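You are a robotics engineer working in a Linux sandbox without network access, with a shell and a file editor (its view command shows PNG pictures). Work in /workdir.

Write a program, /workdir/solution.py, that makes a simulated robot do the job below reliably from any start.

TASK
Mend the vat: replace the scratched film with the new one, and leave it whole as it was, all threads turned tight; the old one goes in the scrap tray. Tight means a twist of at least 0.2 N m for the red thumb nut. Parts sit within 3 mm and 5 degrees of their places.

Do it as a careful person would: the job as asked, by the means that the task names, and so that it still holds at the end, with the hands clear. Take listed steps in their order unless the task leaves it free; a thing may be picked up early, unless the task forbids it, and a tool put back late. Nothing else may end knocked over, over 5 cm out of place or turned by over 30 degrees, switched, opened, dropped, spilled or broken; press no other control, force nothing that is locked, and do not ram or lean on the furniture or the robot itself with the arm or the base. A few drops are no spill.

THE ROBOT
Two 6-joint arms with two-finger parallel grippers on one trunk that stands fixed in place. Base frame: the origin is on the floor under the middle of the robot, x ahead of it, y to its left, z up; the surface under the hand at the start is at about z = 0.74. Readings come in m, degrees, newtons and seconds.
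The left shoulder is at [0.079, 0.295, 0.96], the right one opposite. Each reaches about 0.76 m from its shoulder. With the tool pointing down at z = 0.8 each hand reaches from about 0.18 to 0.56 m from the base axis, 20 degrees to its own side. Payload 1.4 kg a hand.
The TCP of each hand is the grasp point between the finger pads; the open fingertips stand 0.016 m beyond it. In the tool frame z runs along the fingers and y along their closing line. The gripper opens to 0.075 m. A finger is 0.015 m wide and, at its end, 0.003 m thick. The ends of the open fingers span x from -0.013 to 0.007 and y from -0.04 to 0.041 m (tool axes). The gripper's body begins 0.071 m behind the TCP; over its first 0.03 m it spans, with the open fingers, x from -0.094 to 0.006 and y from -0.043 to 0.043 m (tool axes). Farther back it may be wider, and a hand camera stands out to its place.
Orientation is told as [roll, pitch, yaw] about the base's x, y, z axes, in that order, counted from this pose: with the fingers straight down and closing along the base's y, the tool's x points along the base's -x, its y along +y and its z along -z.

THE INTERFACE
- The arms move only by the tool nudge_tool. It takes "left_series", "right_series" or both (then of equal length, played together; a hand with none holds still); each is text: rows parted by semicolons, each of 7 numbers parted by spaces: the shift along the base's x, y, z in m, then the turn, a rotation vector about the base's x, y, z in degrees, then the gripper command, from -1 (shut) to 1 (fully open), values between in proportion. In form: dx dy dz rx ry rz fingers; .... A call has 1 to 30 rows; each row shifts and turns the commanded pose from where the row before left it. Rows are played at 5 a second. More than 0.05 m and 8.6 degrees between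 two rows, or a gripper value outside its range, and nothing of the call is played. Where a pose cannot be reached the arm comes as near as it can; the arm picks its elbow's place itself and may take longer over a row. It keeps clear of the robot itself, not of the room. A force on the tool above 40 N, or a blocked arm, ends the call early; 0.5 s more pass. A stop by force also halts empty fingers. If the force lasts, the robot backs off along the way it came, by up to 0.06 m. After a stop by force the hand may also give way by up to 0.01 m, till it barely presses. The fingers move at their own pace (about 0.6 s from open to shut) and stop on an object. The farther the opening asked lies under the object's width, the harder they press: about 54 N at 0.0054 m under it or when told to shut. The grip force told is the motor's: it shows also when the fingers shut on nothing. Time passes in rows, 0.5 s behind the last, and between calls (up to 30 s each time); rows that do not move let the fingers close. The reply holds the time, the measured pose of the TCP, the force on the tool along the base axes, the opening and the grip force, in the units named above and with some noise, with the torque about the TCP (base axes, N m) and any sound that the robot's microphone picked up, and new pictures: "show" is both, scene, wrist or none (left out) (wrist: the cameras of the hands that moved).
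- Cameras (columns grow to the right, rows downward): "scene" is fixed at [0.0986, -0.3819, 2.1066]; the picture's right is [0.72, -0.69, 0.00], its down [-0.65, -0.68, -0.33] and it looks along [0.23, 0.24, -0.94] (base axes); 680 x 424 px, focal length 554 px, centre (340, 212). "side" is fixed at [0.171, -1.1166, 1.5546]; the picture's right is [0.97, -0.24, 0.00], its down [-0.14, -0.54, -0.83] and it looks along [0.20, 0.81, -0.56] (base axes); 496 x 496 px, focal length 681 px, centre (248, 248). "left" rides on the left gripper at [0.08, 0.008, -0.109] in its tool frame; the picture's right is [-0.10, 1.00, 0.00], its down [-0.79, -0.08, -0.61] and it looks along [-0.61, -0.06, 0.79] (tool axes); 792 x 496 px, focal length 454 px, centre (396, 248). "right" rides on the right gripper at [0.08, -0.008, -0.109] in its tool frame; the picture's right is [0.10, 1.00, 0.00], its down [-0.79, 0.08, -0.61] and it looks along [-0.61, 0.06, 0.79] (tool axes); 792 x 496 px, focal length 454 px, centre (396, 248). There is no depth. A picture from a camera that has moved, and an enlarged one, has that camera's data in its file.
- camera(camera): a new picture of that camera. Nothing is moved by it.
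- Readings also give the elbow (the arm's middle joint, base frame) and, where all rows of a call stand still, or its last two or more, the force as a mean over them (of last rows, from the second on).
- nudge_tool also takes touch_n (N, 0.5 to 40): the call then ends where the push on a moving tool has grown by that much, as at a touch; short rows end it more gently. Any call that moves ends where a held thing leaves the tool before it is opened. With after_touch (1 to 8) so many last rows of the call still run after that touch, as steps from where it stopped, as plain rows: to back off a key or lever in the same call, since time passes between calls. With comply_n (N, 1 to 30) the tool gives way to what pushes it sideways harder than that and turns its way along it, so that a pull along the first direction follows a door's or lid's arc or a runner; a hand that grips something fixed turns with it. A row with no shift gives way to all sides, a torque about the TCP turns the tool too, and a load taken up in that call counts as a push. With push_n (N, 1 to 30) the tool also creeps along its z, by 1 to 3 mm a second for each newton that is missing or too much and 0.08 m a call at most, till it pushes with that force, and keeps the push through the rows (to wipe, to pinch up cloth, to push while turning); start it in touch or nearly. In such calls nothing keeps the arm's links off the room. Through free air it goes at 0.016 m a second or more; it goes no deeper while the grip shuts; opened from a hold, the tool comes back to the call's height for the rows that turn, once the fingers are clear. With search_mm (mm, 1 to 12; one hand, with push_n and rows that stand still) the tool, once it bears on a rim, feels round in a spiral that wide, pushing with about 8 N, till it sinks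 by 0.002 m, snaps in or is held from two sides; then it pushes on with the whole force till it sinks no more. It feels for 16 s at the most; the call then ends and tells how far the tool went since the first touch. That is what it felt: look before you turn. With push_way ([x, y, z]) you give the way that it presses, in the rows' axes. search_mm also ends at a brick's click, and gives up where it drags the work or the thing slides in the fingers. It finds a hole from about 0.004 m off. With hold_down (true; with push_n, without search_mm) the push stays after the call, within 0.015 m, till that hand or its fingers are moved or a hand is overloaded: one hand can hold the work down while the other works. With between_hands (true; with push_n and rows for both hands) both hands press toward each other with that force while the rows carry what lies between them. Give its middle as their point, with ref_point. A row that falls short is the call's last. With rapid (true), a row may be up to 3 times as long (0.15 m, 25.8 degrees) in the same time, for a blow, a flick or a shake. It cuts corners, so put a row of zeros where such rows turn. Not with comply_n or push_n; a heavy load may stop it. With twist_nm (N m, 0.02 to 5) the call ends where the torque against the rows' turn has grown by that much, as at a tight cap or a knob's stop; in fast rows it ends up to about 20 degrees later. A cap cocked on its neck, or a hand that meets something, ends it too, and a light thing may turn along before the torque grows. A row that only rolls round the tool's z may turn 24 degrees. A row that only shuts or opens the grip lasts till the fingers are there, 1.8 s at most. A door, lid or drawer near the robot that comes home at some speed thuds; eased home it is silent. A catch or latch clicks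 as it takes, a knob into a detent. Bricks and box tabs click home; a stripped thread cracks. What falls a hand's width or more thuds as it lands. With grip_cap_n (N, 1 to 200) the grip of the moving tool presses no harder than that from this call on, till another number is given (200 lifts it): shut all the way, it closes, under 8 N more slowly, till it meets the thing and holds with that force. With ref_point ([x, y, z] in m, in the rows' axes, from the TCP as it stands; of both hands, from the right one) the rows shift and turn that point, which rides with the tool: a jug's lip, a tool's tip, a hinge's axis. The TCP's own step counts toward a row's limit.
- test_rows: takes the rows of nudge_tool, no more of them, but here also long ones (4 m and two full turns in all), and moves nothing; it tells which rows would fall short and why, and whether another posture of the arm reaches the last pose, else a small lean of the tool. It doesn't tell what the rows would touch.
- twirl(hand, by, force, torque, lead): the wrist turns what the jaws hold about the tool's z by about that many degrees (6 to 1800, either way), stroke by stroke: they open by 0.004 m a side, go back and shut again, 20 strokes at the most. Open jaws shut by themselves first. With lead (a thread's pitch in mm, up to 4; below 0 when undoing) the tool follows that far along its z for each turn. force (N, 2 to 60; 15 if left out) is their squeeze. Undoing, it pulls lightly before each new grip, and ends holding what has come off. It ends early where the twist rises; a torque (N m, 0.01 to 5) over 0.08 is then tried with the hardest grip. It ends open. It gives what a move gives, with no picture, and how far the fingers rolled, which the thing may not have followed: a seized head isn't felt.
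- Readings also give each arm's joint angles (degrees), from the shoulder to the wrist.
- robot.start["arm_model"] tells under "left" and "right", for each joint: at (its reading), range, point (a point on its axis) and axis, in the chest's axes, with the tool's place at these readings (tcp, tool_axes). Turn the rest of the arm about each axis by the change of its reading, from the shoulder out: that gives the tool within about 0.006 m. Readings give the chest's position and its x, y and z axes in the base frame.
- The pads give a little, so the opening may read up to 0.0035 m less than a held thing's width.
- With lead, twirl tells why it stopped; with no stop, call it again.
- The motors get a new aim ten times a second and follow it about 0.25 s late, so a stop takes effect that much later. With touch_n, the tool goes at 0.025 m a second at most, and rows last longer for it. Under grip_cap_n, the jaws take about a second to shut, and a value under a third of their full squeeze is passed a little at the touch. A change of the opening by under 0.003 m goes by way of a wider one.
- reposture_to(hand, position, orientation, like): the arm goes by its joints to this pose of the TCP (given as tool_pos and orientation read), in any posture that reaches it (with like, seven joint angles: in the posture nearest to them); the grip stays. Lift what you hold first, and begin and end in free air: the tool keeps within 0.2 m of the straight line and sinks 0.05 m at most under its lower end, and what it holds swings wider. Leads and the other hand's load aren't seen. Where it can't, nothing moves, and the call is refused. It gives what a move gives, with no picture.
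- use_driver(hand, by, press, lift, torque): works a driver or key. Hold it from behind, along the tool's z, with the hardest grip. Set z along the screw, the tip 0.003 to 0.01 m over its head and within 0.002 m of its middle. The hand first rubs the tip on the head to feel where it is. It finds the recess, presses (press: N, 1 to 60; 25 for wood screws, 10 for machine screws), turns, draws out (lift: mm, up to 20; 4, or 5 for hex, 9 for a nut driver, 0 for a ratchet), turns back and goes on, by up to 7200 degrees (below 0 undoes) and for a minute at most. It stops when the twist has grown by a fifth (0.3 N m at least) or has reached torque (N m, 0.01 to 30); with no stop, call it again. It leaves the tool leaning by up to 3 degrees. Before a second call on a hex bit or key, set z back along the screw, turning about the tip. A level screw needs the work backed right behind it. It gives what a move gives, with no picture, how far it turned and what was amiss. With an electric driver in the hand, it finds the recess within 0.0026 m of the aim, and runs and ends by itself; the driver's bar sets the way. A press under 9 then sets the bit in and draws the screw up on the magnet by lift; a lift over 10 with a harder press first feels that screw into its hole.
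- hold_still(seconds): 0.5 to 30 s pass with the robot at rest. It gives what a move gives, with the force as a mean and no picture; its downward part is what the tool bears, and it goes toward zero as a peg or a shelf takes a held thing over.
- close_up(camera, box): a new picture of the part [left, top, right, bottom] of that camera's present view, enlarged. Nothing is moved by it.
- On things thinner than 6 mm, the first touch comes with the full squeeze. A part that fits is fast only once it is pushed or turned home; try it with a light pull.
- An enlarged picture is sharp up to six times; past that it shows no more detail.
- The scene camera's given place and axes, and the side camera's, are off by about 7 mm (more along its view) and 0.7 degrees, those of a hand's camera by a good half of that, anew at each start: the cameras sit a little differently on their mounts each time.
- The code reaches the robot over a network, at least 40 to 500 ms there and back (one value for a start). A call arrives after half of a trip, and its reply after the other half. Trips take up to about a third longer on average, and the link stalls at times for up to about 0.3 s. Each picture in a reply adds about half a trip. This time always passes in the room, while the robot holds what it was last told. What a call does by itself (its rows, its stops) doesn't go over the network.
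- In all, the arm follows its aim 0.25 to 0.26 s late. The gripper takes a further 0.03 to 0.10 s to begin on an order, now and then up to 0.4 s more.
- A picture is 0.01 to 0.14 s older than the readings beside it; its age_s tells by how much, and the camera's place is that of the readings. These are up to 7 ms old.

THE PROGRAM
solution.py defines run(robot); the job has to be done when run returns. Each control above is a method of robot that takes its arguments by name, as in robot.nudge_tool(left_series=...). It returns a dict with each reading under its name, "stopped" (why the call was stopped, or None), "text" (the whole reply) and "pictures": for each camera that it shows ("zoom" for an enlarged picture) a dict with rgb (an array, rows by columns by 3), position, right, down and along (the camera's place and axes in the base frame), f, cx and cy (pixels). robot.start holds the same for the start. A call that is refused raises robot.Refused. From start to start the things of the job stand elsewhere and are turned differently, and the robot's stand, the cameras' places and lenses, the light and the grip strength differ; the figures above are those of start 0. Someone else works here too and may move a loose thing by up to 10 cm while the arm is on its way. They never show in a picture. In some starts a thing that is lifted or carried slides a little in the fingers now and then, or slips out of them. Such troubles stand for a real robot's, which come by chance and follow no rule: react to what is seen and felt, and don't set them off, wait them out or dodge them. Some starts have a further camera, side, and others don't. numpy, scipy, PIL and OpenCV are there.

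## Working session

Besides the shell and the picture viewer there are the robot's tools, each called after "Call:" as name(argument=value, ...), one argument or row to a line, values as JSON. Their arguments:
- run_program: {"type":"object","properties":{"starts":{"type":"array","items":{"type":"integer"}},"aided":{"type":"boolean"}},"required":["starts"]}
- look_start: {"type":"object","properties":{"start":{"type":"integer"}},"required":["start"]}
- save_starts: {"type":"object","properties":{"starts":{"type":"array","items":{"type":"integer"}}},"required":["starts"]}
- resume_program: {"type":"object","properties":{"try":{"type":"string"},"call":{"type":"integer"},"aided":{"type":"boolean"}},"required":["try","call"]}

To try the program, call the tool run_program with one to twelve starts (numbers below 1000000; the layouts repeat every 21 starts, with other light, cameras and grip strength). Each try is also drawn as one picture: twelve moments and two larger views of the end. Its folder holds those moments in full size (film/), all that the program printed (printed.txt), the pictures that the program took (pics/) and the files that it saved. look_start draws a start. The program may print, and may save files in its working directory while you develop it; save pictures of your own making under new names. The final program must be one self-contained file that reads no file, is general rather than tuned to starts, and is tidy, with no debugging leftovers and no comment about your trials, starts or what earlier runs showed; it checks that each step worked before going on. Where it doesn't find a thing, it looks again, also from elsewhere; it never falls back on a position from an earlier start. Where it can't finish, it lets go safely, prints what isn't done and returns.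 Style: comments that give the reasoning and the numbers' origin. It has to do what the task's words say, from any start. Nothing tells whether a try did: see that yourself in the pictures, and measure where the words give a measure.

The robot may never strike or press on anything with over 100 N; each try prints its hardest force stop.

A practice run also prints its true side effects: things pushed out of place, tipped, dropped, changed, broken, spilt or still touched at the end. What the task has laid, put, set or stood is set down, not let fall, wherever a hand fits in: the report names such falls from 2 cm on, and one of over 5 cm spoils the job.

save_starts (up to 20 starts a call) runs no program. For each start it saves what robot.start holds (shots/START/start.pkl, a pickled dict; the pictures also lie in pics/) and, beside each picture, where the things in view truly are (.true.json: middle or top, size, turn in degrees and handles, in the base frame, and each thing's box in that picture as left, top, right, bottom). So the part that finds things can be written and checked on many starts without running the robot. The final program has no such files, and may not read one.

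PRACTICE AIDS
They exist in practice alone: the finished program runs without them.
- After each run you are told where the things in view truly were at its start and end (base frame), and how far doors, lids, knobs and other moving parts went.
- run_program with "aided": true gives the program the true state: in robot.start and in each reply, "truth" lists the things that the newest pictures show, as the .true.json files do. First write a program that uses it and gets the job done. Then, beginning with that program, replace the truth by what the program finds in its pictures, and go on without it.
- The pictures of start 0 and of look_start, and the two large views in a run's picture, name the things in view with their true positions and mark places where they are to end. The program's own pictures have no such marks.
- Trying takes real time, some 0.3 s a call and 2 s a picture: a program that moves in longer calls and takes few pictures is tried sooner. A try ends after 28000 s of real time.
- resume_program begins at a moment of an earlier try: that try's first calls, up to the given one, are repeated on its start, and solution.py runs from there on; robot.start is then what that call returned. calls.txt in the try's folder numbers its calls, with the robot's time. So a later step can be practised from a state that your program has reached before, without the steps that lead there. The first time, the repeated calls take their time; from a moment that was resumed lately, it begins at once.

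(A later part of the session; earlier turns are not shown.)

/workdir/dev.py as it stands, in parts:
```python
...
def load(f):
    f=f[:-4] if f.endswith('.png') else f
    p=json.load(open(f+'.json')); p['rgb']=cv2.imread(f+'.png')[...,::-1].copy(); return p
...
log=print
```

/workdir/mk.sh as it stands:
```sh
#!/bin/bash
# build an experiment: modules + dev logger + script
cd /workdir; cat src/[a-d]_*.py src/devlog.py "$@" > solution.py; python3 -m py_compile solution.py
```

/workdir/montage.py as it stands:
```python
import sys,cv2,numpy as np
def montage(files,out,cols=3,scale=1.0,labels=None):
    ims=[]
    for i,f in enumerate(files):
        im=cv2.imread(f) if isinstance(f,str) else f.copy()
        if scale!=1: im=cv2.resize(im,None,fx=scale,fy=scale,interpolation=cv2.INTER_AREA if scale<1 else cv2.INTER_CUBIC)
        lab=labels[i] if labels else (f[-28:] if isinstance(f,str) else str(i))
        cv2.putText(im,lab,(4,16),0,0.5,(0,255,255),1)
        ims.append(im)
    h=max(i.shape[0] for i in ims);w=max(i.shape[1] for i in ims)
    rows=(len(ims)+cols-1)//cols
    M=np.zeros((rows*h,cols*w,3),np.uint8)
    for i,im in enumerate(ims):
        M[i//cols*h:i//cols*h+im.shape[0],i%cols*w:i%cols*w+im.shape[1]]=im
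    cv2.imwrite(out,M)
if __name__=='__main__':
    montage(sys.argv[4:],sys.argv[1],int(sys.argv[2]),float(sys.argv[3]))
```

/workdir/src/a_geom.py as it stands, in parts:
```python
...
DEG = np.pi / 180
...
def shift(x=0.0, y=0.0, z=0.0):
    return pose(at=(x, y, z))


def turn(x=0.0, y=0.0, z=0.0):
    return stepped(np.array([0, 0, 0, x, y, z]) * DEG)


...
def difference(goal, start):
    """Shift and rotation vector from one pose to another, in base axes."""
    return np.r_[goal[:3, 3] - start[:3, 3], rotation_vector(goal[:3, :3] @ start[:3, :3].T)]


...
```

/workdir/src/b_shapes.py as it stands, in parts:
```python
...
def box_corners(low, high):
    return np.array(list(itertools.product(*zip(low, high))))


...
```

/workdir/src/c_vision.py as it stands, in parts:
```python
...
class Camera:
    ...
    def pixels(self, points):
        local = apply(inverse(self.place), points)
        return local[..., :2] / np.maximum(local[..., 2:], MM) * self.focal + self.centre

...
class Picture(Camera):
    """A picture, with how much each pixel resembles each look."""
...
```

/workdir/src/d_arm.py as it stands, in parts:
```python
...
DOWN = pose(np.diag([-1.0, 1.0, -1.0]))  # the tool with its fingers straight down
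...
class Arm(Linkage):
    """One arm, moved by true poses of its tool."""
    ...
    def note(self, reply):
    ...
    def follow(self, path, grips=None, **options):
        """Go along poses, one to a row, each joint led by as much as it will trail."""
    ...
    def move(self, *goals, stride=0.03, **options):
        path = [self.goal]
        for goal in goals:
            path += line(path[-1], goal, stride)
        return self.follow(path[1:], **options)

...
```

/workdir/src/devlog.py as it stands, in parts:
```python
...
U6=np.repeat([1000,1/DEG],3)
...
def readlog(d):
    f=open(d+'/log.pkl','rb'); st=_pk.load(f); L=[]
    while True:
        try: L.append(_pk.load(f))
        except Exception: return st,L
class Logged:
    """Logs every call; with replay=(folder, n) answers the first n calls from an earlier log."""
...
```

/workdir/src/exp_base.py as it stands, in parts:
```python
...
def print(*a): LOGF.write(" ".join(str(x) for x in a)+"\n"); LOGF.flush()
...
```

View /workdir/tmp/m.png

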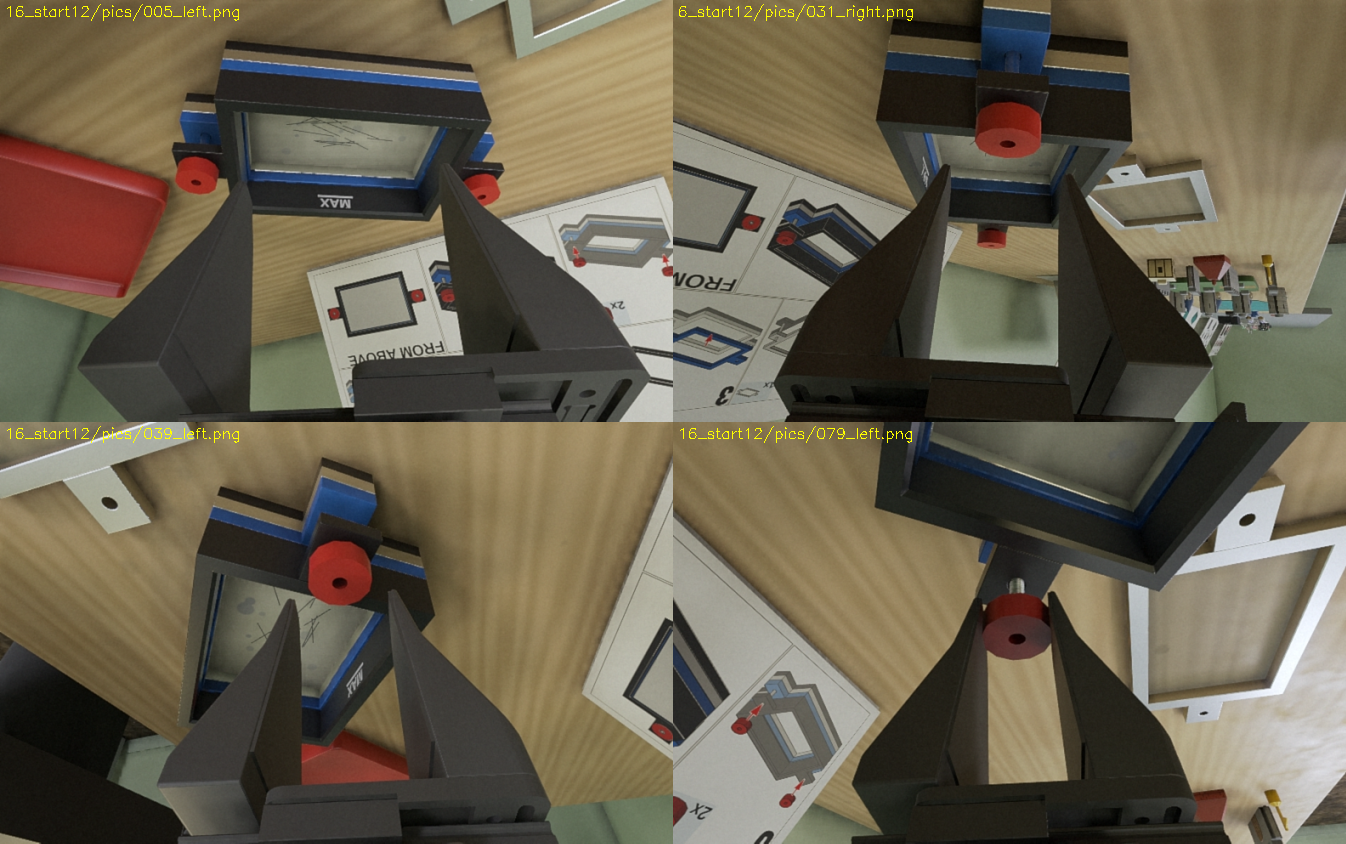

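```bash
cd /workdir
python3 - <<'E'
from dev import *
for s in range(0,40,3):
    st=pickle.load(open(f'shots/{s}/start.pkl','rb')); p=st['pictures']['scene']; print(s,np.round(p['position'],2),round(p['f']),p['rgb'].shape, st['chest position'])
m=st['arm_model']['left']
np.set_printoptions(precision=4)
for k in m: print(k,np.array(m[k]))
st,L=readlog('runs/016_start14')
print(L[80][3]['text']); print(L[103][3]['stopped'])
E
cat > tmp/e2.py <<'E'
def tool_at(p,yaw,lean=0): return shift(*p)@turn(z=yaw)@turn(y=-lean)@DOWN
def state(L,tag=''): log(L.robot.n,L.robot.t,tag,'miss',difference(L.place,L.goal)*U6,(L.angles-L.wanted)/DEG)
def run(robot):
    import traceback
    try: run1(robot)
    except Exception: log(traceback.format_exc())
def anchor(L):
    T=L.aim
    try:
        r=L.robot.reposture_to(hand=L.side,position=[float(x) for x in T[:3,3]],orientation=[float(x) for x in Rotation.from_matrix((T@DOWN)[:3,:3]).as_euler('xyz',degrees=True)],like=[float(x) for x in np.insert(L.angles/DEG,2,0)]); L.note(r); log(r['text'][:300])
    except L.robot.Refused as e: log('refused',e)
def run1(robot):
    robot=Logged(robot)
    L=Arm(robot,'left');R=Arm(robot,'right')
    L.move(tool_at((.258,.498,.97),45)); R.move(tool_at((.258,-.498,.97),-45))
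    v=Picture(robot.camera(camera='scene')['pictures']['scene'])
    px=v.pixels(box_corners((.12,-.5,.74),(.85,.52,.74))); a=np.clip(px.min(0),0,v.size); b=np.clip(px.max(0),0,v.size)
    robot.close_up(camera='scene',box=[int(x) for x in (*a,*b)])
    if 'truth' not in robot.start: return
    at=lambda a,dz=0: tool_at((.4,.25,.9+dz),a,12)
    L.grip=.036; L.move(at(90)); state(L)
    A=-90+180*np.cumsum([.5,1,1,1,1,1,1,1,.5])/8
    for k in range(8):
        L.follow([at(-a) for a in A],rapid=True); L.follow([at(a) for a in A],rapid=True); state(L,'rapid')
    anchor(L); state(L,'anchored')
    for k in range(4):
        L.follow([at(-a) for a in np.arange(-82.5,91,7.5)]); L.follow([at(a) for a in np.arange(-82.5,91,7.5)]); state(L,'slow')
    anchor(L); state(L,'anchored')
    for k in range(6):
        L.move(at(90,.03));L.move(at(90),stride=.01); state(L,'updown')
    r=robot.test_rows(left_series="0 0 0.05 0 0 0 1;-0.3 -0.25 -0.15 0 0 0 1;0.3 0.25 0.15 0 0 0 1;0.5 0 0 0 0 0 1"); log(r)
    r=robot.test_rows(left_series="0 0 0.05 0 0 0 1"); log(r)
E
./mk.sh tmp/e2.py
```

```text
0 [ 0.1  -0.38  2.11] 554 (424, 680, 3) [0.0001, -0.0, 0.96]
3 [0.28 0.23 1.77] 495 (424, 680, 3) [0.0, -0.0001, 0.9599]
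6 [ 0.16 -0.2   1.74] 582 (424, 680, 3) [-0.0, -0.0002, 0.96]
9 [0.62 0.01 1.8 ] 582 (424, 680, 3) [-0.0, 0.0001, 0.9599]
12 [ 0.   -0.11  2.12] 582 (424, 680, 3) [0.0001, -0.0, 0.9601]
15 [0.7  0.1  1.78] 582 (424, 680, 3) [-0.0, 0.0001, 0.9599]
18 [ 0.25 -0.19  1.82] 492 (424, 680, 3) [-0.0001, -0.0001, 0.96]
21 [ 0.28 -0.32  1.79] 361 (424, 680, 3) [0.0001, 0.0, 0.9601]
24 [0.24 0.23 1.76] 457 (424, 680, 3) [-0.0001, -0.0, 0.9599]
27 [0.21 0.03 1.78] 494 (424, 680, 3) [0.0, 0.0, 0.9599]
30 [0.42 0.13 1.83] 557 (424, 680, 3) [0.0001, -0.0, 0.96]
33 [0.16 0.3  1.79] 500 (424, 680, 3) [0.0001, 0.0, 0.9601]
36 [ 0.67 -0.09  1.78] 582 (424, 680, 3) [-0.0001, 0.0001, 0.96]
39 [0.22 0.18 1.82] 523 (424, 680, 3) [-0.0, -0.0, 0.9602]
at [28.26 11.75  0.   84.6  83.71 89.68 28.38]
range [[-148.  173.]
 [ -88.  118.]
 [   0.    0.]
 [   2.  175.]
 [ -88.   88.]
 [   2.  178.]
 [-118.  118.]]
point [[ 0.06    0.3    -0.0409]
 [ 0.0776  0.2905  0.    ]
 [ 0.0776  0.2905  0.    ]
 [ 0.1249  0.2651  0.2585]
 [ 0.3453  0.1466  0.291 ]
 [ 0.38    0.128   0.217 ]
 [ 0.3451  0.1465  0.1817]]
axis [[ 0.      0.     -1.    ]
 [ 0.4735  0.8808  0.    ]
 [ 0.      0.      0.    ]
 [ 0.4735  0.8808  0.    ]
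 [ 0.4735  0.8808  0.    ]
 [ 0.8808 -0.4735 -0.0011]
 [ 0.0036  0.0045  1.    ]]
slides [False False False False False False False]
tcp [0.3006 0.1459 0.0509]
tool_axes [[-1.     -0.0021  0.0036]
 [-0.0021  1.     -0.0045]
 [-0.0036 -0.0045 -1.    ]]
t: 177.8
left_tool_pos: [0.4119, 0.2357, 0.8186]
left_orientation: [1.4, -13.4, 79.7]
left_wrist_force: [-1.0, 0.2, 0.3]
left_mean force: [-0.7, -0.11, -0.09]
left_ft_torque: [0.03, -0.01, 0.05]
left_opening: 0.0259
left_finger_force: 16.5
left_joint angles: [9.7, 28.5, 0.0, 105.6, 47.2, 103.4, 89.7]
left_elbow: [0.2042, 0.2749, 1.1921]
right_tool_pos: [0.4053, 0.0245, 0.7993]
right_orientation: [2.4, -35.4, 86.2]
right_wrist_force: [-0.1, 0.0, 0.0]
right_mean force: [0.0, 0.15, -0.01]
right_ft_torque: [0.01, -0.05, -0.03]
right_opening: 0.0278
right_finger_force: 54.8
right_joint angles: [37.1, 40.8, 0.0, 94.4, 21.7, 62.3, -44.1]
right_elbow: [0.213, -0.184, 1.16]
left joints allow a turn about the tool's z of: [220.0, -20.0]
chest position: [0.0002, -0.0001, 0.9601]
chest axes: [[1.0, 0.0, 0.0], [0.0, 1.0, 0.0], [0.0, 0.0, 1.0]]
stopped in row 4 (left hand): the torque grew by the amount asked; the commanded pose is now the measured one
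```

Call:
run_program(
  starts=[0,1,2,3,4,5,6,7,8,9,10,11],
)

```text
start 0: the program ran to its end; ended at 7 s after 4 calls; force stops 0; side effects: none; picture: runs/017_start0/film.png
truly, at the start (base frame, m): vat bottom frame middle [0.57, 0.139, 0.774], turned -75.0 degrees; new film middle [0.364, 0.254, 0.745], turned -73.0 degrees; sealing ring middle [0.57, 0.139, 0.765], turned -75.0 degrees; vat wall middle [0.57, 0.139, 0.784], turned -75.0 degrees; red thumb nut middle [0.544, 0.238, 0.805], turned -75.0 degrees; red thumb nut middle [0.597, 0.041, 0.805], turned -75.0 degrees; scratched film middle [0.57, 0.139, 0.755], turned -75.0 degrees; scrap tray top [0.365, -0.321, 0.744], turned -98.0 degrees; scrap tray middle [0.365, -0.321, 0.752], turned -98.0 degrees; yellow flag middle [0.315, 0.578, 0.765], turned -90.0 degrees; keep roof middle [0.4, 0.58, 0.765], turned -86.0 degrees
truly, at the end (base frame, m): vat bottom frame middle [0.57, 0.139, 0.774], turned -75.0 degrees; new film middle [0.364, 0.254, 0.745], turned -73.0 degrees; sealing ring middle [0.57, 0.139, 0.765], turned -75.0 degrees; vat wall middle [0.57, 0.139, 0.784], turned -75.0 degrees; red thumb nut middle [0.544, 0.238, 0.805], turned -75.0 degrees; red thumb nut middle [0.597, 0.041, 0.805], turned -75.0 degrees; scratched film middle [0.57, 0.139, 0.755], turned -75.0 degrees; scrap tray top [0.365, -0.321, 0.744], turned -98.0 degrees; yellow flag middle [0.315, 0.578, 0.765], turned -90.0 degrees; keep roof middle [0.4, 0.58, 0.765], turned -86.0 degrees; gate wall middle [0.315, 0.705, 0.766], turned -92.0 degrees; scrap tray middle [0.365, -0.321, 0.752], turned -98.0 degrees; plain wall middle [0.385, 0.705, 0.766], turned -87.0 degrees;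 timbered storey middle [0.49, 0.58, 0.763], turned -98.0 degrees; plain wall middle [0.455, 0.705, 0.766], turned -94.0 degrees; square keep middle [0.58, 0.58, 0.777], turned -84.0 degrees

start 1: the program ran to its end; ended at 8 s after 4 calls; force stops 0; side effects: none; picture: runs/017_start1/film.png
truly, at the start (base frame, m): vat bottom frame middle [0.516, 0.123, 0.774], turned -36.0 degrees; new film middle [0.249, 0.181, 0.745], turned -34.0 degrees; sealing ring middle [0.516, 0.123, 0.765], turned -36.0 degrees; vat wall middle [0.516, 0.123, 0.784], turned -36.0 degrees; red thumb nut middle [0.434, 0.182, 0.805], turned -36.0 degrees; red thumb nut middle [0.599, 0.063, 0.805], turned -36.0 degrees; scratched film middle [0.516, 0.123, 0.755], turned -36.0 degrees; scrap tray top [0.68, -0.128, 0.744], turned -54.0 degrees; vat leaflet middle [0.759, 0.201, 0.873], turned -51.0 degrees
truly, at the end (base frame, m): vat bottom frame middle [0.516, 0.123, 0.774], turned -36.0 degrees; new film middle [0.249, 0.181, 0.745], turned -34.0 degrees; sealing ring middle [0.516, 0.123, 0.765], turned -36.0 degrees; vat wall middle [0.516, 0.123, 0.784], turned -36.0 degrees; red thumb nut middle [0.434, 0.182, 0.805], turned -36.0 degrees; red thumb nut middle [0.599, 0.063, 0.805], turned -36.0 degrees; scratched film middle [0.516, 0.123, 0.755], turned -36.0 degrees; scrap tray top [0.68, -0.128, 0.744], turned -54.0 degrees; square keep middle [0.141, 0.608, 0.777], turned -39.0 degrees; timbered storey middle [0.078, 0.544, 0.763], turned -53.0 degrees; keep roof middle [0.014, 0.481, 0.765], turned -41.0 degrees; plain wall middle [0.014, 0.658, 0.766], turned -43.0 degrees; plain wall middle [-0.035, 0.608, 0.766], turned -49.0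 degrees

start 2: the program ran to its end; ended at 8 s after 4 calls; force stops 0; side effects: none; picture: runs/017_start2/film.png
truly, at the start (base frame, m): vat bottom frame middle [0.498, 0.091, 0.774], turned -116.0 degrees; new film middle [0.461, 0.35, 0.745], turned -94.0 degrees; sealing ring middle [0.498, 0.091, 0.765], turned -116.0 degrees; vat wall middle [0.498, 0.091, 0.784], turned -116.0 degrees; red thumb nut middle [0.543, 0.183, 0.805], turned -116.0 degrees; red thumb nut middle [0.454, -0.001, 0.805], turned -116.0 degrees; scratched film middle [0.498, 0.091, 0.755], turned -116.0 degrees; scrap tray top [0.389, -0.201, 0.744], turned -92.0 degrees; scrap tray middle [0.389, -0.201, 0.752], turned -92.0 degrees; yellow flag middle [0.315, 0.678, 0.765], turned -90.0 degrees; keep roof middle [0.4, 0.68, 0.765], turned -86.0 degrees; timbered storey middle [0.49, 0.68, 0.763], turned -98.0 degrees; gate wall middle [0.315, 0.805, 0.766], turned -92.0 degrees; plain wall middle [0.385, 0.805, 0.766], turned -87.0 degrees
truly, at the end (base frame, m): vat bottom frame middle [0.498, 0.091, 0.774], turned -116.0 degrees; new film middle [0.461, 0.35, 0.745], turned -94.0 degrees; sealing ring middle [0.498, 0.091, 0.765], turned -116.0 degrees; vat wall middle [0.498, 0.091, 0.784], turned -116.0 degrees; red thumb nut middle [0.543, 0.183, 0.805], turned -116.0 degrees; red thumb nut middle [0.454, -0.001, 0.805], turned -116.0 degrees; scratched film middle [0.498, 0.091, 0.755], turned -116.0 degrees; scrap tray top [0.389, -0.201, 0.744], turned -92.0 degrees; yellow flag middle [0.315, 0.678, 0.765], turned -90.0 degrees; keep roof middle [0.4, 0.68, 0.765], turned -86.0 degrees; timbered storey middle [0.49, 0.68, 0.763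], turned -98.0 degrees; gate wall middle [0.315, 0.805, 0.766], turned -92.0 degrees; plain wall middle [0.385, 0.805, 0.766], turned -87.0 degrees; scrap tray middle [0.389, -0.201, 0.752], turned -92.0 degrees; plain wall middle [0.455, 0.805, 0.766], turned -94.0 degrees; square keep middle [0.58, 0.68, 0.777], turned -84.0 degrees

start 3: the program ran to its end; ended at 8 s after 4 calls; force stops 0; side effects: none; picture: runs/017_start3/film.png
truly, at the start (base frame, m): vat bottom frame middle [0.531, 0.106, 0.774], turned -74.0 degrees; new film middle [0.341, 0.244, 0.745], turned -86.0 degrees; sealing ring middle [0.531, 0.106, 0.765], turned -74.0 degrees; vat wall middle [0.531, 0.106, 0.784], turned -74.0 degrees; red thumb nut middle [0.502, 0.204, 0.805], turned -74.0 degrees; red thumb nut middle [0.559, 0.008, 0.805], turned -74.0 degrees; scratched film middle [0.531, 0.106, 0.755], turned -74.0 degrees; scrap tray top [0.453, -0.243, 0.744], turned 53.0 degrees; scrap tray middle [0.453, -0.243, 0.752], turned 53.0 degrees
truly, at the end (base frame, m): vat bottom frame middle [0.531, 0.106, 0.774], turned -74.0 degrees; new film middle [0.341, 0.244, 0.745], turned -86.0 degrees; sealing ring middle [0.531, 0.106, 0.765], turned -74.0 degrees; vat wall middle [0.531, 0.106, 0.784], turned -74.0 degrees; red thumb nut middle [0.502, 0.204, 0.805], turned -74.0 degrees; red thumb nut middle [0.559, 0.008, 0.805], turned -74.0 degrees; scratched film middle [0.531, 0.106, 0.755], turned -74.0 degrees; scrap tray top [0.453, -0.243, 0.744], turned 53.0 degrees; yellow flag middle [0.315, 0.578, 0.765], turned -90.0 degrees; keep roof middle [0.4, 0.58, 0.765], turned -86.0 degrees; gate wall middle [0.315, 0.705, 0.766], turned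 -92.0 degrees; plain wall middle [0.385, 0.705, 0.766], turned -87.0 degrees; timbered storey middle [0.49, 0.58, 0.763], turned -98.0 degrees; plain wall middle [0.455, 0.705, 0.766], turned -94.0 degrees; square keep middle [0.58, 0.58, 0.777], turned -84.0 degrees; scrap tray middle [0.453, -0.243, 0.752], turned 53.0 degrees

start 4: the program ran to its end; ended at 7 s after 4 calls; force stops 0; side effects: none; picture: runs/017_start4/film.png
truly, at the start (base frame, m): vat bottom frame middle [0.5, 0.156, 0.774], turned -100.0 degrees; new film middle [0.445, 0.37, 0.745], turned -89.0 degrees; sealing ring middle [0.5, 0.156, 0.765], turned -100.0 degrees; vat wall middle [0.5, 0.156, 0.784], turned -100.0 degrees; red thumb nut middle [0.519, 0.257, 0.805], turned -100.0 degrees; red thumb nut middle [0.482, 0.056, 0.805], turned -100.0 degrees; scratched film middle [0.5, 0.156, 0.755], turned -100.0 degrees; scrap tray top [0.435, -0.261, 0.744], turned -103.0 degrees; scrap tray middle [0.435, -0.261, 0.752], turned -103.0 degrees; yellow flag middle [0.365, 0.628, 0.765], turned -90.0 degrees
truly, at the end (base frame, m): vat bottom frame middle [0.5, 0.156, 0.774], turned -100.0 degrees; new film middle [0.445, 0.37, 0.745], turned -89.0 degrees; sealing ring middle [0.5, 0.156, 0.765], turned -100.0 degrees; vat wall middle [0.5, 0.156, 0.784], turned -100.0 degrees; red thumb nut middle [0.519, 0.257, 0.805], turned -100.0 degrees; red thumb nut middle [0.482, 0.056, 0.805], turned -100.0 degrees; scratched film middle [0.5, 0.156, 0.755], turned -100.0 degrees; scrap tray top [0.435, -0.261, 0.744], turned -103.0 degrees; yellow flag middle [0.365, 0.628, 0.765], turned -90.0 degrees; keep roof middle [0.45, 0.63, 0.765], turned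 -86.0 degrees; gate wall middle [0.365, 0.755, 0.766], turned -92.0 degrees; plain wall middle [0.435, 0.755, 0.766], turned -87.0 degrees; scrap tray middle [0.435, -0.261, 0.752], turned -103.0 degrees; timbered storey middle [0.54, 0.63, 0.763], turned -98.0 degrees; plain wall middle [0.505, 0.755, 0.766], turned -94.0 degrees; square keep middle [0.63, 0.63, 0.777], turned -84.0 degrees

start 5: the program ran to its end; ended at 8 s after 4 calls; force stops 0; side effects: none; picture: runs/017_start5/film.png
truly, at the start (base frame, m): vat bottom frame middle [0.537, 0.239, 0.774], turned -67.0 degrees; new film middle [0.254, 0.313, 0.745], turned -41.0 degrees; sealing ring middle [0.537, 0.239, 0.765], turned -67.0 degrees; vat wall middle [0.537, 0.239, 0.784], turned -67.0 degrees; red thumb nut middle [0.498, 0.333, 0.805], turned -67.0 degrees; red thumb nut middle [0.576, 0.145, 0.805], turned -67.0 degrees; scratched film middle [0.537, 0.239, 0.755], turned -67.0 degrees; scrap tray top [0.67, -0.113, 0.744], turned -23.0 degrees; keep roof middle [0.05, 0.516, 0.765], turned -41.0 degrees; timbered storey middle [0.113, 0.58, 0.763], turned -53.0 degrees; square keep middle [0.177, 0.643, 0.777], turned -39.0 degrees
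truly, at the end (base frame, m): vat bottom frame middle [0.537, 0.239, 0.774], turned -67.0 degrees; new film middle [0.254, 0.313, 0.745], turned -41.0 degrees; sealing ring middle [0.537, 0.239, 0.765], turned -67.0 degrees; vat wall middle [0.537, 0.239, 0.784], turned -67.0 degrees; red thumb nut middle [0.498, 0.333, 0.805], turned -67.0 degrees; red thumb nut middle [0.576, 0.145, 0.805], turned -67.0 degrees; scratched film middle [0.537, 0.239, 0.755], turned -67.0 degrees; scrap tray top [0.67, -0.113, 0.744], turned -23.0 degrees; square keep middle [0.177, 0.643, 0.777], turned -39.0 degrees; timbered storey middle [0.113, 0.58, 0.763], turned -53.0 degrees; keep roof middle [0.05, 0.516, 0.765], turned -41.0 degrees; plain wall middle [0.05, 0.693, 0.766], turned -43.0 degrees; plain wall middle [0.0, 0.643, 0.766], turned -49.0 degrees; plain wall middle [-0.049, 0.594, 0.766], turned -42.0 degrees; gate wall middle [-0.099, 0.544, 0.766], turned -47.0 degrees

start 6: the program ran to its end; ended at 7 s after 4 calls; force stops 0; side effects: none; picture: runs/017_start6/film.png
truly, at the start (base frame, m): vat bottom frame middle [0.368, 0.101, 0.78], turned -111.0 degrees; new film middle [0.345, 0.266, 0.745], turned -103.0 degrees; sealing ring middle [0.368, 0.101, 0.771], turned -111.0 degrees; vat wall middle [0.369, 0.1, 0.79], turned -111.0 degrees; red thumb nut middle [0.406, 0.194, 0.816], turned -111.0 degrees; red thumb nut middle [0.332, 0.004, 0.807], turned -111.0 degrees; scratched film middle [0.367, 0.102, 0.761], turned -111.0 degrees; scrap tray top [0.43, -0.218, 0.744], turned 89.0 degrees; scrap tray middle [0.43, -0.218, 0.752], turned 89.0 degrees; keep roof middle [0.35, 0.53, 0.765], turned -86.0 degrees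; yellow flag middle [0.265, 0.528, 0.765], turned -90.0 degrees; timbered storey middle [0.44, 0.53, 0.763], turned -98.0 degrees; square keep middle [0.53, 0.53, 0.777], turned -84.0 degrees; vat leaflet middle [0.734, -0.091, 0.873], turned -84.0 degrees
truly, at the end (base frame, m): vat bottom frame middle [0.368, 0.101, 0.78], turned -111.0 degrees; new film middle [0.345, 0.266, 0.745], turned -103.0 degrees; sealing ring middle [0.368, 0.101, 0.771], turned -111.0 degrees; vat wall middle [0.369, 0.1, 0.79], turned -111.0 degrees; red thumb nut middle [0.406, 0.194, 0.816], turned -111.0 degrees; red thumb nut middle [0.332, 0.004, 0.807], turned -111.0 degrees; scratched film middle [0.367, 0.102, 0.761], turned -111.0 degrees; scrap tray top [0.43, -0.218, 0.744], turned 89.0 degrees; yellow flag middle [0.265, 0.528, 0.765], turned -90.0 degrees; keep roof middle [0.35, 0.53, 0.765], turned -86.0 degrees; gate wall middle [0.265, 0.655, 0.766], turned -92.0 degrees; plain wall middle [0.335, 0.655, 0.766], turned -87.0 degrees; timbered storey middle [0.44, 0.53, 0.763], turned -98.0 degrees; plain wall middle [0.405, 0.655, 0.766], turned -94.0 degrees; square keep middle [0.53, 0.53, 0.777], turned -84.0 degrees; plain wall middle [0.475, 0.655, 0.766], turned -88.0 degrees

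start 7: the program ran to its end; ended at 7 s after 4 calls; force stops 0; side effects: none; picture: runs/017_start7/film.png
truly, at the start (base frame, m): vat bottom frame middle [0.565, 0.173, 0.774], turned -87.0 degrees; new film middle [0.459, 0.381, 0.745], turned -80.0 degrees; sealing ring middle [0.565, 0.173, 0.765], turned -87.0 degrees; vat wall middle [0.565, 0.173, 0.784], turned -87.0 degrees; red thumb nut middle [0.56, 0.275, 0.805], turned -87.0 degrees; red thumb nut middle [0.57, 0.071, 0.805], turned -87.0 degrees; scratched film middle [0.565, 0.173, 0.755], turned -87.0 degrees; scrap tray top [0.486, -0.252, 0.744], turned -97.0 degrees; scrap tray middle [0.486, -0.252, 0.752], turned -97.0 degrees
truly, at the end (base frame, m): vat bottom frame middle [0.565, 0.173, 0.774], turned -87.0 degrees; new film middle [0.459, 0.381, 0.745], turned -80.0 degrees; sealing ring middle [0.565, 0.173, 0.765], turned -87.0 degrees; vat wall middle [0.565, 0.173, 0.784], turned -87.0 degrees; red thumb nut middle [0.56, 0.275, 0.805], turned -87.0 degrees; red thumb nut middle [0.57, 0.071, 0.805], turned -87.0 degrees; scratched film middle [0.565, 0.173, 0.755], turned -87.0 degrees; scrap tray top [0.486, -0.252, 0.744], turned -97.0 degrees; keep roof middle [0.4, 0.68, 0.765], turned -86.0 degrees; timbered storey middle [0.49, 0.68, 0.763], turned -98.0 degrees; scrap tray middle [0.486, -0.252, 0.752], turned -97.0 degrees; square keep middle [0.58, 0.68, 0.777], turned -84.0 degrees; plain wall middle [0.455, 0.805, 0.766], turned -94.0 degrees

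start 8: the program ran to its end; ended at 7 s after 4 calls; force stops 0; side effects: none; picture: runs/017_start8/film.png
truly, at the start (base frame, m): vat bottom frame middle [0.49, 0.101, 0.774], turned -74.0 degrees; new film middle [0.294, 0.333, 0.745], turned -83.0 degrees; sealing ring middle [0.49, 0.101, 0.765], turned -74.0 degrees; vat wall middle [0.49, 0.101, 0.784], turned -74.0 degrees; red thumb nut middle [0.463, 0.199, 0.805], turned -74.0 degrees; red thumb nut middle [0.518, 0.002, 0.805], turned -74.0 degrees; scratched film middle [0.49, 0.101, 0.755], turned -74.0 degrees; scrap tray top [0.409, -0.209, 0.744], turned -100.0 degrees; scrap tray middle [0.409, -0.209, 0.752], turned -100.0 degrees; vat leaflet middle [0.726, 0.012, 0.873], turned -85.0 degrees
truly, at the end (base frame, m): vat bottom frame middle [0.49, 0.101, 0.774], turned -74.0 degrees; new film middle [0.294, 0.333, 0.745], turned -83.0 degrees; sealing ring middle [0.49, 0.101, 0.765], turned -74.0 degrees; vat wall middle [0.49, 0.101, 0.784], turned -74.0 degrees; red thumb nut middle [0.463, 0.199, 0.805], turned -74.0 degrees; red thumb nut middle [0.518, 0.002, 0.805], turned -74.0 degrees; scratched film middle [0.49, 0.101, 0.755], turned -74.0 degrees; scrap tray top [0.409, -0.209, 0.744], turned -100.0 degrees; yellow flag middle [0.265, 0.628, 0.765], turned -90.0 degrees; keep roof middle [0.35, 0.63, 0.765], turned -86.0 degrees; timbered storey middle [0.44, 0.63, 0.763], turned -98.0 degrees; plain wall middle [0.335, 0.755, 0.766], turned -87.0 degrees; plain wall middle [0.405, 0.755, 0.766], turned -94.0 degrees; square keep middle [0.53, 0.63, 0.777], turned -84.0 degrees; plain wall middle [0.475, 0.755, 0.766], turned -88.0 degrees;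 scrap tray middle [0.409, -0.209, 0.752], turned -100.0 degrees

start 9: the program ran to its end; ended at 8 s after 4 calls; force stops 0; side effects: none; picture: runs/017_start9/film.png
truly, at the start (base frame, m): vat bottom frame middle [0.418, 0.117, 0.774], turned -110.0 degrees; new film middle [0.337, 0.336, 0.745], turned -79.0 degrees; sealing ring middle [0.418, 0.117, 0.765], turned -110.0 degrees; vat wall middle [0.418, 0.117, 0.784], turned -110.0 degrees; red thumb nut middle [0.454, 0.212, 0.805], turned -110.0 degrees; red thumb nut middle [0.382, 0.021, 0.805], turned -110.0 degrees; scratched film middle [0.418, 0.117, 0.755], turned -110.0 degrees; scrap tray top [0.391, -0.204, 0.744], turned -107.0 degrees; scrap tray middle [0.391, -0.204, 0.752], turned -107.0 degrees; vat leaflet middle [0.676, 0.118, 0.873], turned -90.0 degrees
truly, at the end (base frame, m): vat bottom frame middle [0.418, 0.117, 0.774], turned -110.0 degrees; new film middle [0.337, 0.336, 0.745], turned -79.0 degrees; sealing ring middle [0.418, 0.117, 0.765], turned -110.0 degrees; vat wall middle [0.418, 0.117, 0.784], turned -110.0 degrees; red thumb nut middle [0.454, 0.212, 0.805], turned -110.0 degrees; red thumb nut middle [0.382, 0.021, 0.805], turned -110.0 degrees; scratched film middle [0.418, 0.117, 0.755], turned -110.0 degrees; scrap tray top [0.391, -0.204, 0.744], turned -107.0 degrees; yellow flag middle [0.265, 0.628, 0.765], turned -90.0 degrees; keep roof middle [0.35, 0.63, 0.765], turned -86.0 degrees; timbered storey middle [0.44, 0.63, 0.763], turned -98.0 degrees; square keep middle [0.53, 0.63, 0.777], turned -84.0 degrees; scrap tray middle [0.391, -0.204, 0.752], turned -107.0 degrees

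start 10: the program ran to its end; ended at 6 s after 4 calls; force stops 0; side effects: none; picture: runs/017_start10/film.png
truly, at the start (base frame, m): vat bottom frame middle [0.511, 0.112, 0.774], turned -41.0 degrees; new film middle [0.264, 0.236, 0.745], turned -43.0 degrees; sealing ring middle [0.511, 0.112, 0.765], turned -41.0 degrees; vat wall middle [0.511, 0.112, 0.784], turned -41.0 degrees; red thumb nut middle [0.434, 0.179, 0.805], turned -41.0 degrees; red thumb nut middle [0.587, 0.045, 0.805], turned -41.0 degrees; scratched film middle [0.511, 0.112, 0.755], turned -41.0 degrees; scrap tray top [0.723, -0.136, 0.744], turned -58.0 degrees; vat leaflet middle [0.588, 0.376, 0.873], turned -32.0 degrees
truly, at the end (base frame, m): vat bottom frame middle [0.511, 0.112, 0.774], turned -41.0 degrees; new film middle [0.264, 0.236, 0.745], turned -43.0 degrees; sealing ring middle [0.511, 0.112, 0.765], turned -41.0 degrees; vat wall middle [0.511, 0.112, 0.784], turned -41.0 degrees; red thumb nut middle [0.434, 0.179, 0.805], turned -41.0 degrees; red thumb nut middle [0.587, 0.045, 0.805], turned -41.0 degrees; scratched film middle [0.511, 0.112, 0.755], turned -41.0 degrees; scrap tray top [0.723, -0.136, 0.744], turned -58.0 degrees; square keep middle [0.141, 0.608, 0.777], turned -39.0 degrees; timbered storey middle [0.078, 0.544, 0.763], turned -53.0 degrees; plain wall middle [0.014, 0.658, 0.766], turned -43.0 degrees; plain wall middle [-0.035, 0.608, 0.766], turned -49.0 degrees; vat leaflet middle [0.588, 0.376, 0.873], turned -32.0 degrees; gate wall middle [-0.134, 0.509, 0.766], turned -47.0 degrees

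start 11: the program ran to its end; ended at 8 s after 4 calls; force stops 0; side effects: none; picture: runs/017_start11/film.png
truly, at the start (base frame, m): vat bottom frame middle [0.473, 0.178, 0.774], turned -104.0 degrees; new film middle [0.313, 0.349, 0.745], turned -80.0 degrees; sealing ring middle [0.473, 0.178, 0.765], turned -104.0 degrees; vat wall middle [0.473, 0.178, 0.784], turned -104.0 degrees; red thumb nut middle [0.497, 0.277, 0.805], turned -104.0 degrees; red thumb nut middle [0.448, 0.079, 0.805], turned -104.0 degrees; scratched film middle [0.473, 0.178, 0.755], turned -104.0 degrees; scrap tray top [0.339, -0.27, 0.744], turned -88.0 degrees; scrap tray middle [0.339, -0.27, 0.752], turned -88.0 degrees
truly, at the end (base frame, m): vat bottom frame middle [0.473, 0.178, 0.774], turned -104.0 degrees; new film middle [0.313, 0.349, 0.745], turned -80.0 degrees; sealing ring middle [0.473, 0.178, 0.765], turned -104.0 degrees; vat wall middle [0.473, 0.178, 0.784], turned -104.0 degrees; red thumb nut middle [0.497, 0.277, 0.805], turned -104.0 degrees; red thumb nut middle [0.448, 0.079, 0.805], turned -104.0 degrees; scratched film middle [0.473, 0.178, 0.755], turned -104.0 degrees; scrap tray top [0.339, -0.27, 0.744], turned -88.0 degrees; yellow flag middle [0.265, 0.628, 0.765], turned -90.0 degrees; keep roof middle [0.35, 0.63, 0.765], turned -86.0 degrees; timbered storey middle [0.44, 0.63, 0.763], turned -98.0 degrees; gate wall middle [0.265, 0.755, 0.766], turned -92.0 degrees; scrap tray middle [0.339, -0.27, 0.752], turned -88.0 degrees; plain wall middle [0.335, 0.755, 0.766], turned -87.0 degrees; square keep middle [0.53, 0.63, 0.777], turned -84.0 degrees; plain wall middle [0.405, 0.755, 0.766], turned -94.0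 degrees
```

Call:
run_program(
  starts=[34,38,21],
  aided=true,
)

```text
start 34: the program ran to its end; ended at 129 s after 45 calls; force stops 0; side effects: none; picture: runs/018_start34/film.png
truly, at the start (base frame, m): vat bottom frame middle [0.432, 0.119, 0.774], turned -56.0 degrees; new film middle [0.247, 0.249, 0.745], turned -54.0 degrees; sealing ring middle [0.432, 0.119, 0.765], turned -56.0 degrees; vat wall middle [0.432, 0.119, 0.784], turned -56.0 degrees; red thumb nut middle [0.375, 0.204, 0.805], turned -56.0 degrees; red thumb nut middle [0.49, 0.035, 0.805], turned -56.0 degrees; scratched film middle [0.432, 0.119, 0.755], turned -56.0 degrees; scrap tray top [0.662, -0.11, 0.744], turned -56.0 degrees; scrap tray middle [0.662, -0.11, 0.752], turned -56.0 degrees
truly, at the end (base frame, m): vat bottom frame middle [0.432, 0.119, 0.774], turned -56.0 degrees; new film middle [0.247, 0.249, 0.745], turned -54.0 degrees; sealing ring middle [0.432, 0.119, 0.765], turned -56.0 degrees; vat wall middle [0.432, 0.119, 0.784], turned -56.0 degrees; red thumb nut middle [0.375, 0.204, 0.805], turned -56.0 degrees; red thumb nut middle [0.49, 0.035, 0.805], turned -56.0 degrees; scratched film middle [0.432, 0.119, 0.755], turned -56.0 degrees; scrap tray top [0.662, -0.11, 0.744], turned -56.0 degrees; vat leaflet middle [0.726, 0.29, 0.873], turned -49.0 degrees

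start 38: the program ran to its end; ended at 137 s after 45 calls; force stops 0; side effects: none; picture: runs/018_start38/film.png
truly, at the start (base frame, m): vat bottom frame middle [0.52, 0.015, 0.774], turned -104.0 degrees; new film middle [0.396, 0.405, 0.745], turned -99.0 degrees; sealing ring middle [0.52, 0.015, 0.765], turned -104.0 degrees; vat wall middle [0.52, 0.015, 0.784], turned -104.0 degrees; red thumb nut middle [0.545, 0.114, 0.805], turned -104.0 degrees; red thumb nut middle [0.496, -0.084, 0.805], turned -104.0 degrees; scratched film middle [0.52, 0.015, 0.755], turned -104.0 degrees; scrap tray top [0.307, -0.125, 0.744], turned -92.0 degrees; scrap tray middle [0.307, -0.125, 0.752], turned -92.0 degrees
truly, at the end (base frame, m): vat bottom frame middle [0.52, 0.015, 0.774], turned -104.0 degrees; new film middle [0.396, 0.405, 0.745], turned -99.0 degrees; sealing ring middle [0.52, 0.015, 0.765], turned -104.0 degrees; vat wall middle [0.52, 0.015, 0.784], turned -104.0 degrees; red thumb nut middle [0.545, 0.114, 0.805], turned -104.0 degrees; red thumb nut middle [0.496, -0.084, 0.805], turned -104.0 degrees; scratched film middle [0.52, 0.015, 0.755], turned -104.0 degrees; scrap tray top [0.307, -0.125, 0.744], turned -92.0 degrees; vat leaflet middle [0.741, 0.132, 0.873], turned -85.0 degrees; scrap tray middle [0.307, -0.125, 0.752], turned -92.0 degrees

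start 21: the program ran to its end; ended at 123 s after 45 calls; force stops 0; side effects: none; picture: runs/018_start21/film.png
truly, at the start (base frame, m): vat bottom frame middle [0.57, 0.139, 0.774], turned -75.0 degrees; new film middle [0.364, 0.254, 0.745], turned -73.0 degrees; sealing ring middle [0.57, 0.139, 0.765], turned -75.0 degrees; vat wall middle [0.57, 0.139, 0.784], turned -75.0 degrees; red thumb nut middle [0.544, 0.238, 0.805], turned -75.0 degrees; red thumb nut middle [0.597, 0.041, 0.805], turned -75.0 degrees; scratched film middle [0.57, 0.139, 0.755], turned -75.0 degrees; scrap tray top [0.365, -0.321, 0.744], turned -98.0 degrees; scrap tray middle [0.365, -0.321, 0.752], turned -98.0 degrees
truly, at the end (base frame, m): vat bottom frame middle [0.57, 0.139, 0.774], turned -75.0 degrees; new film middle [0.364, 0.254, 0.745], turned -73.0 degrees; sealing ring middle [0.57, 0.139, 0.765], turned -75.0 degrees; vat wall middle [0.57, 0.139, 0.784], turned -75.0 degrees; red thumb nut middle [0.544, 0.238, 0.805], turned -75.0 degrees; red thumb nut middle [0.597, 0.041, 0.805], turned -75.0 degrees; scratched film middle [0.57, 0.139, 0.755], turned -75.0 degrees; scrap tray top [0.365, -0.321, 0.744], turned -98.0 degrees; scrap tray middle [0.365, -0.321, 0.752], turned -98.0 degrees; keep roof middle [0.4, 0.58, 0.765], turned -86.0 degrees; timbered storey middle [0.49, 0.58, 0.763], turned -98.0 degrees; yellow flag middle [0.315, 0.578, 0.765], turned -90.0 degrees; square keep middle [0.58, 0.58, 0.777], turned -84.0 degrees
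```

```bash
cd /workdir && cut -c1-420 runs/018_start34/out.txt; ls runs/017_start0/pics; python3 montage.py tmp/m.png 4 0.55 runs/017_start{0,1,2,3,4,5,6,7,8,9,10,11}/pics/00[1-9]_scene.png runs/018*/pics/00[1-9]_scene.png
```

```text
5 11.7 miss [ 1.41 0.68 0.15 -0.04 -0.05 0.2 ] [-0.16 0.21 -0.32 0.06 -0.03 0.04]
7 17.6 rapid miss [ 0.61 -0.42 -0.26 -0.24 0.04 -0.08] [-0.06 0.16 -0.15 -0.03 -0.24 -0.15]
9 23.5 rapid miss [ 0.42 -0.82 0.44 -0.04 0.24 -0.14] [ 0.09 0.29 -0.49 0.42 -0.07 -0.05]
11 29.6 rapid miss [ 0.52 -1.22 -0.26 -0.14 0.14 0.14] [ 0.11 0.27 -0.3 0.2 -0.16 0.26]
13 35.5 rapid miss [ 0.32 -1.02 -0.37 -0.14 0.24 0.16] [ 0.08 0.32 -0.33 0.28 -0.17 0.24]
15 41.4 rapid miss [ 0.23 -0.32 -0.07 -0.04 0.33 0.28] [ 0.01 0.36 -0.46 0.49 -0.09 0.3 ]
17 47.3 rapid miss [ 0.82 -0.92 0.43 -0.04 0.14 0.14] [ 0.11 0.3 -0.5 0.39 -0.06 0.25]
19 53.2 rapid miss [ 0.81 -1.02 0.55 -0.04 -0.05 0.4 ] [ 0.14 0.13 -0.3 0.22 -0.05 0.55]
21 59.1 rapid miss [ 0.32 -2.23 0.33 -0.04 0.24 -0.04] [ 0.33 0.33 -0.52 0.48 -0.08 0.3 ]
t: 60.0 left_tool_pos: [0.3987, 0.2495, 0.9005] left_orientation: [0.2, -12.0, 90.1] left_wrist_force: [1.8, -0.3, -0.2] left_ft_torque: [0.0, -0.02, 0.03] left_opening: 0.0359 left_finger_force: 0.1 left_joint angles: [7.1, 17.7, 0.0, 101.0, 63.1, 101.9, 97.4] left_elbow: [0.1598, 0.2879, 1.211] ri
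22 60.0 anchored miss [ 0.52 -0.82 0.14 -0.04 0.14 0.14] [ 0.1 0.25 -0.37 0.3 -0.06 0.24]
24 72.0 slow miss [ 0.61 -0.22 0.25 0.06 -0.05 0. ] [ 0.06 0.08 -0.17 0.05 0.07 0.06]
26 83.9 slow miss [ 1.61 -0.72 0.13 -0.04 0.04 0.12] [ 0.06 0.39 -0.55 0.24 -0.05 0.19]
28 95.9 slow miss [ 1.3 0.39 0.25 -0.04 -0.15 0.08] [-0.1 0.11 -0.2 -0.07 -0.02 -0.02]
30 107.8 slow miss [ 1.31 0.09 0.54 -0.24 0.04 -0.08] [-0.16 0.24 -0.45 0.16 -0.24 -0.25]
t: 108.8 left_tool_pos: [0.3985, 0.2489, 0.8999] left_orientation: [0.3, -11.8, 89.7] left_wrist_force: [1.1, -0.4, 1.8] left_ft_torque: [-0.01, 0.04, -0.03] left_opening: 0.0359 left_finger_force: 0.1 left_joint angles: [7.1, 17.8, 0.0, 101.1, 62.8, 101.7, 97.0] left_elbow: [0.16, 0.2881, 1.211] ri
31 108.8 anchored miss [ 0.32 -1.42 -0.47 -0.24 0.24 -0.24] [ 0.1 0.32 -0.3 0.17 -0.26 -0.15]
33 112.0 updown miss [-1.07 -0.72 -2.36 0.06 0.33 -0.02] [ 0.15 0.24 0.23 -0.11 0.02 0.14]
35 115.3 updown miss [-1.37 -0.42 -1.26 0.06 0.43 -0.09] [0.1 0.19 0.04 0.21 0.01 0.01]
37 118.8 updown miss [ 0.51 -0.52 0.95 -0.04 0.04 -0.08] [ 0.05 0.1 -0.36 0.29 -0.04 -0.03]
39 122.1 updown miss [-0.46 -0.22 -0.47 0.06 0.43 0.11] [ 0.05 0.33 -0.33 0.47 0. 0.16]
41 125.4 updown miss [-0.48 0.48 -0.75 -0.04 0.14 0.14] [-0.1 0.05 0.11 -0.02 -0.06 0.04]
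43 128.7 updown miss [-0.58 -0.12 -1.06 0.06 0.23 0.06] [0.05 0.16 0.03 0.07 0.03 0.11]
!! 44 test_rows ['left hand would fall short:row 2, 3, 4 (row 2: joint 6 at its end (1 is at the shoulder); short by 0.279 m and 0.0 degrees; no clear posture reaches the last pose from here)']
{'stopped': None, 'text': 'left hand would fall short: row 2, 3, 4 (row 2: joint 6 at its end (1 is at the shoulder); short by 0.279 m and 0.0 degrees; no clear posture reaches the last pose from here)', 'left hand would fall short': 'row 2, 3, 4 (row 2: joint 6 at its end (1 is at the shoulder); short by 0.279 m and 0.0 degrees; no clear posture reaches the last pose from here)', 'truth': [{'name': 'vat bottom frame
{'stopped': None, 'text': 'every row is in reach', 'every row is in reach': '', 'truth': [{'name': 'vat bottom frame', 'centre': [0.432, 0.119, 0.774], 'size': [0.236, 0.12, 0.067], 'yaw': -56.0, 'tilt': 0, 'foot_top_z': [0.74, 0.807]}, {'name': 'new film', 'centre': [0.247, 0.249, 0.745], 'size': [0.236, 0.12, 0.01], 'yaw': -54.0, 'tilt': 0, 'foot_top_z': [0.74, 0.75]}, {'name': 'sealing ring', 'centre': [0.432, 0.1
000_left.json
000_left.png
000_right.json
000_right.png
000_scene.json
000_scene.png
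000_side.json
000_side.png
004_scene.json
004_scene.png
005_zoom.json
005_zoom.png
```

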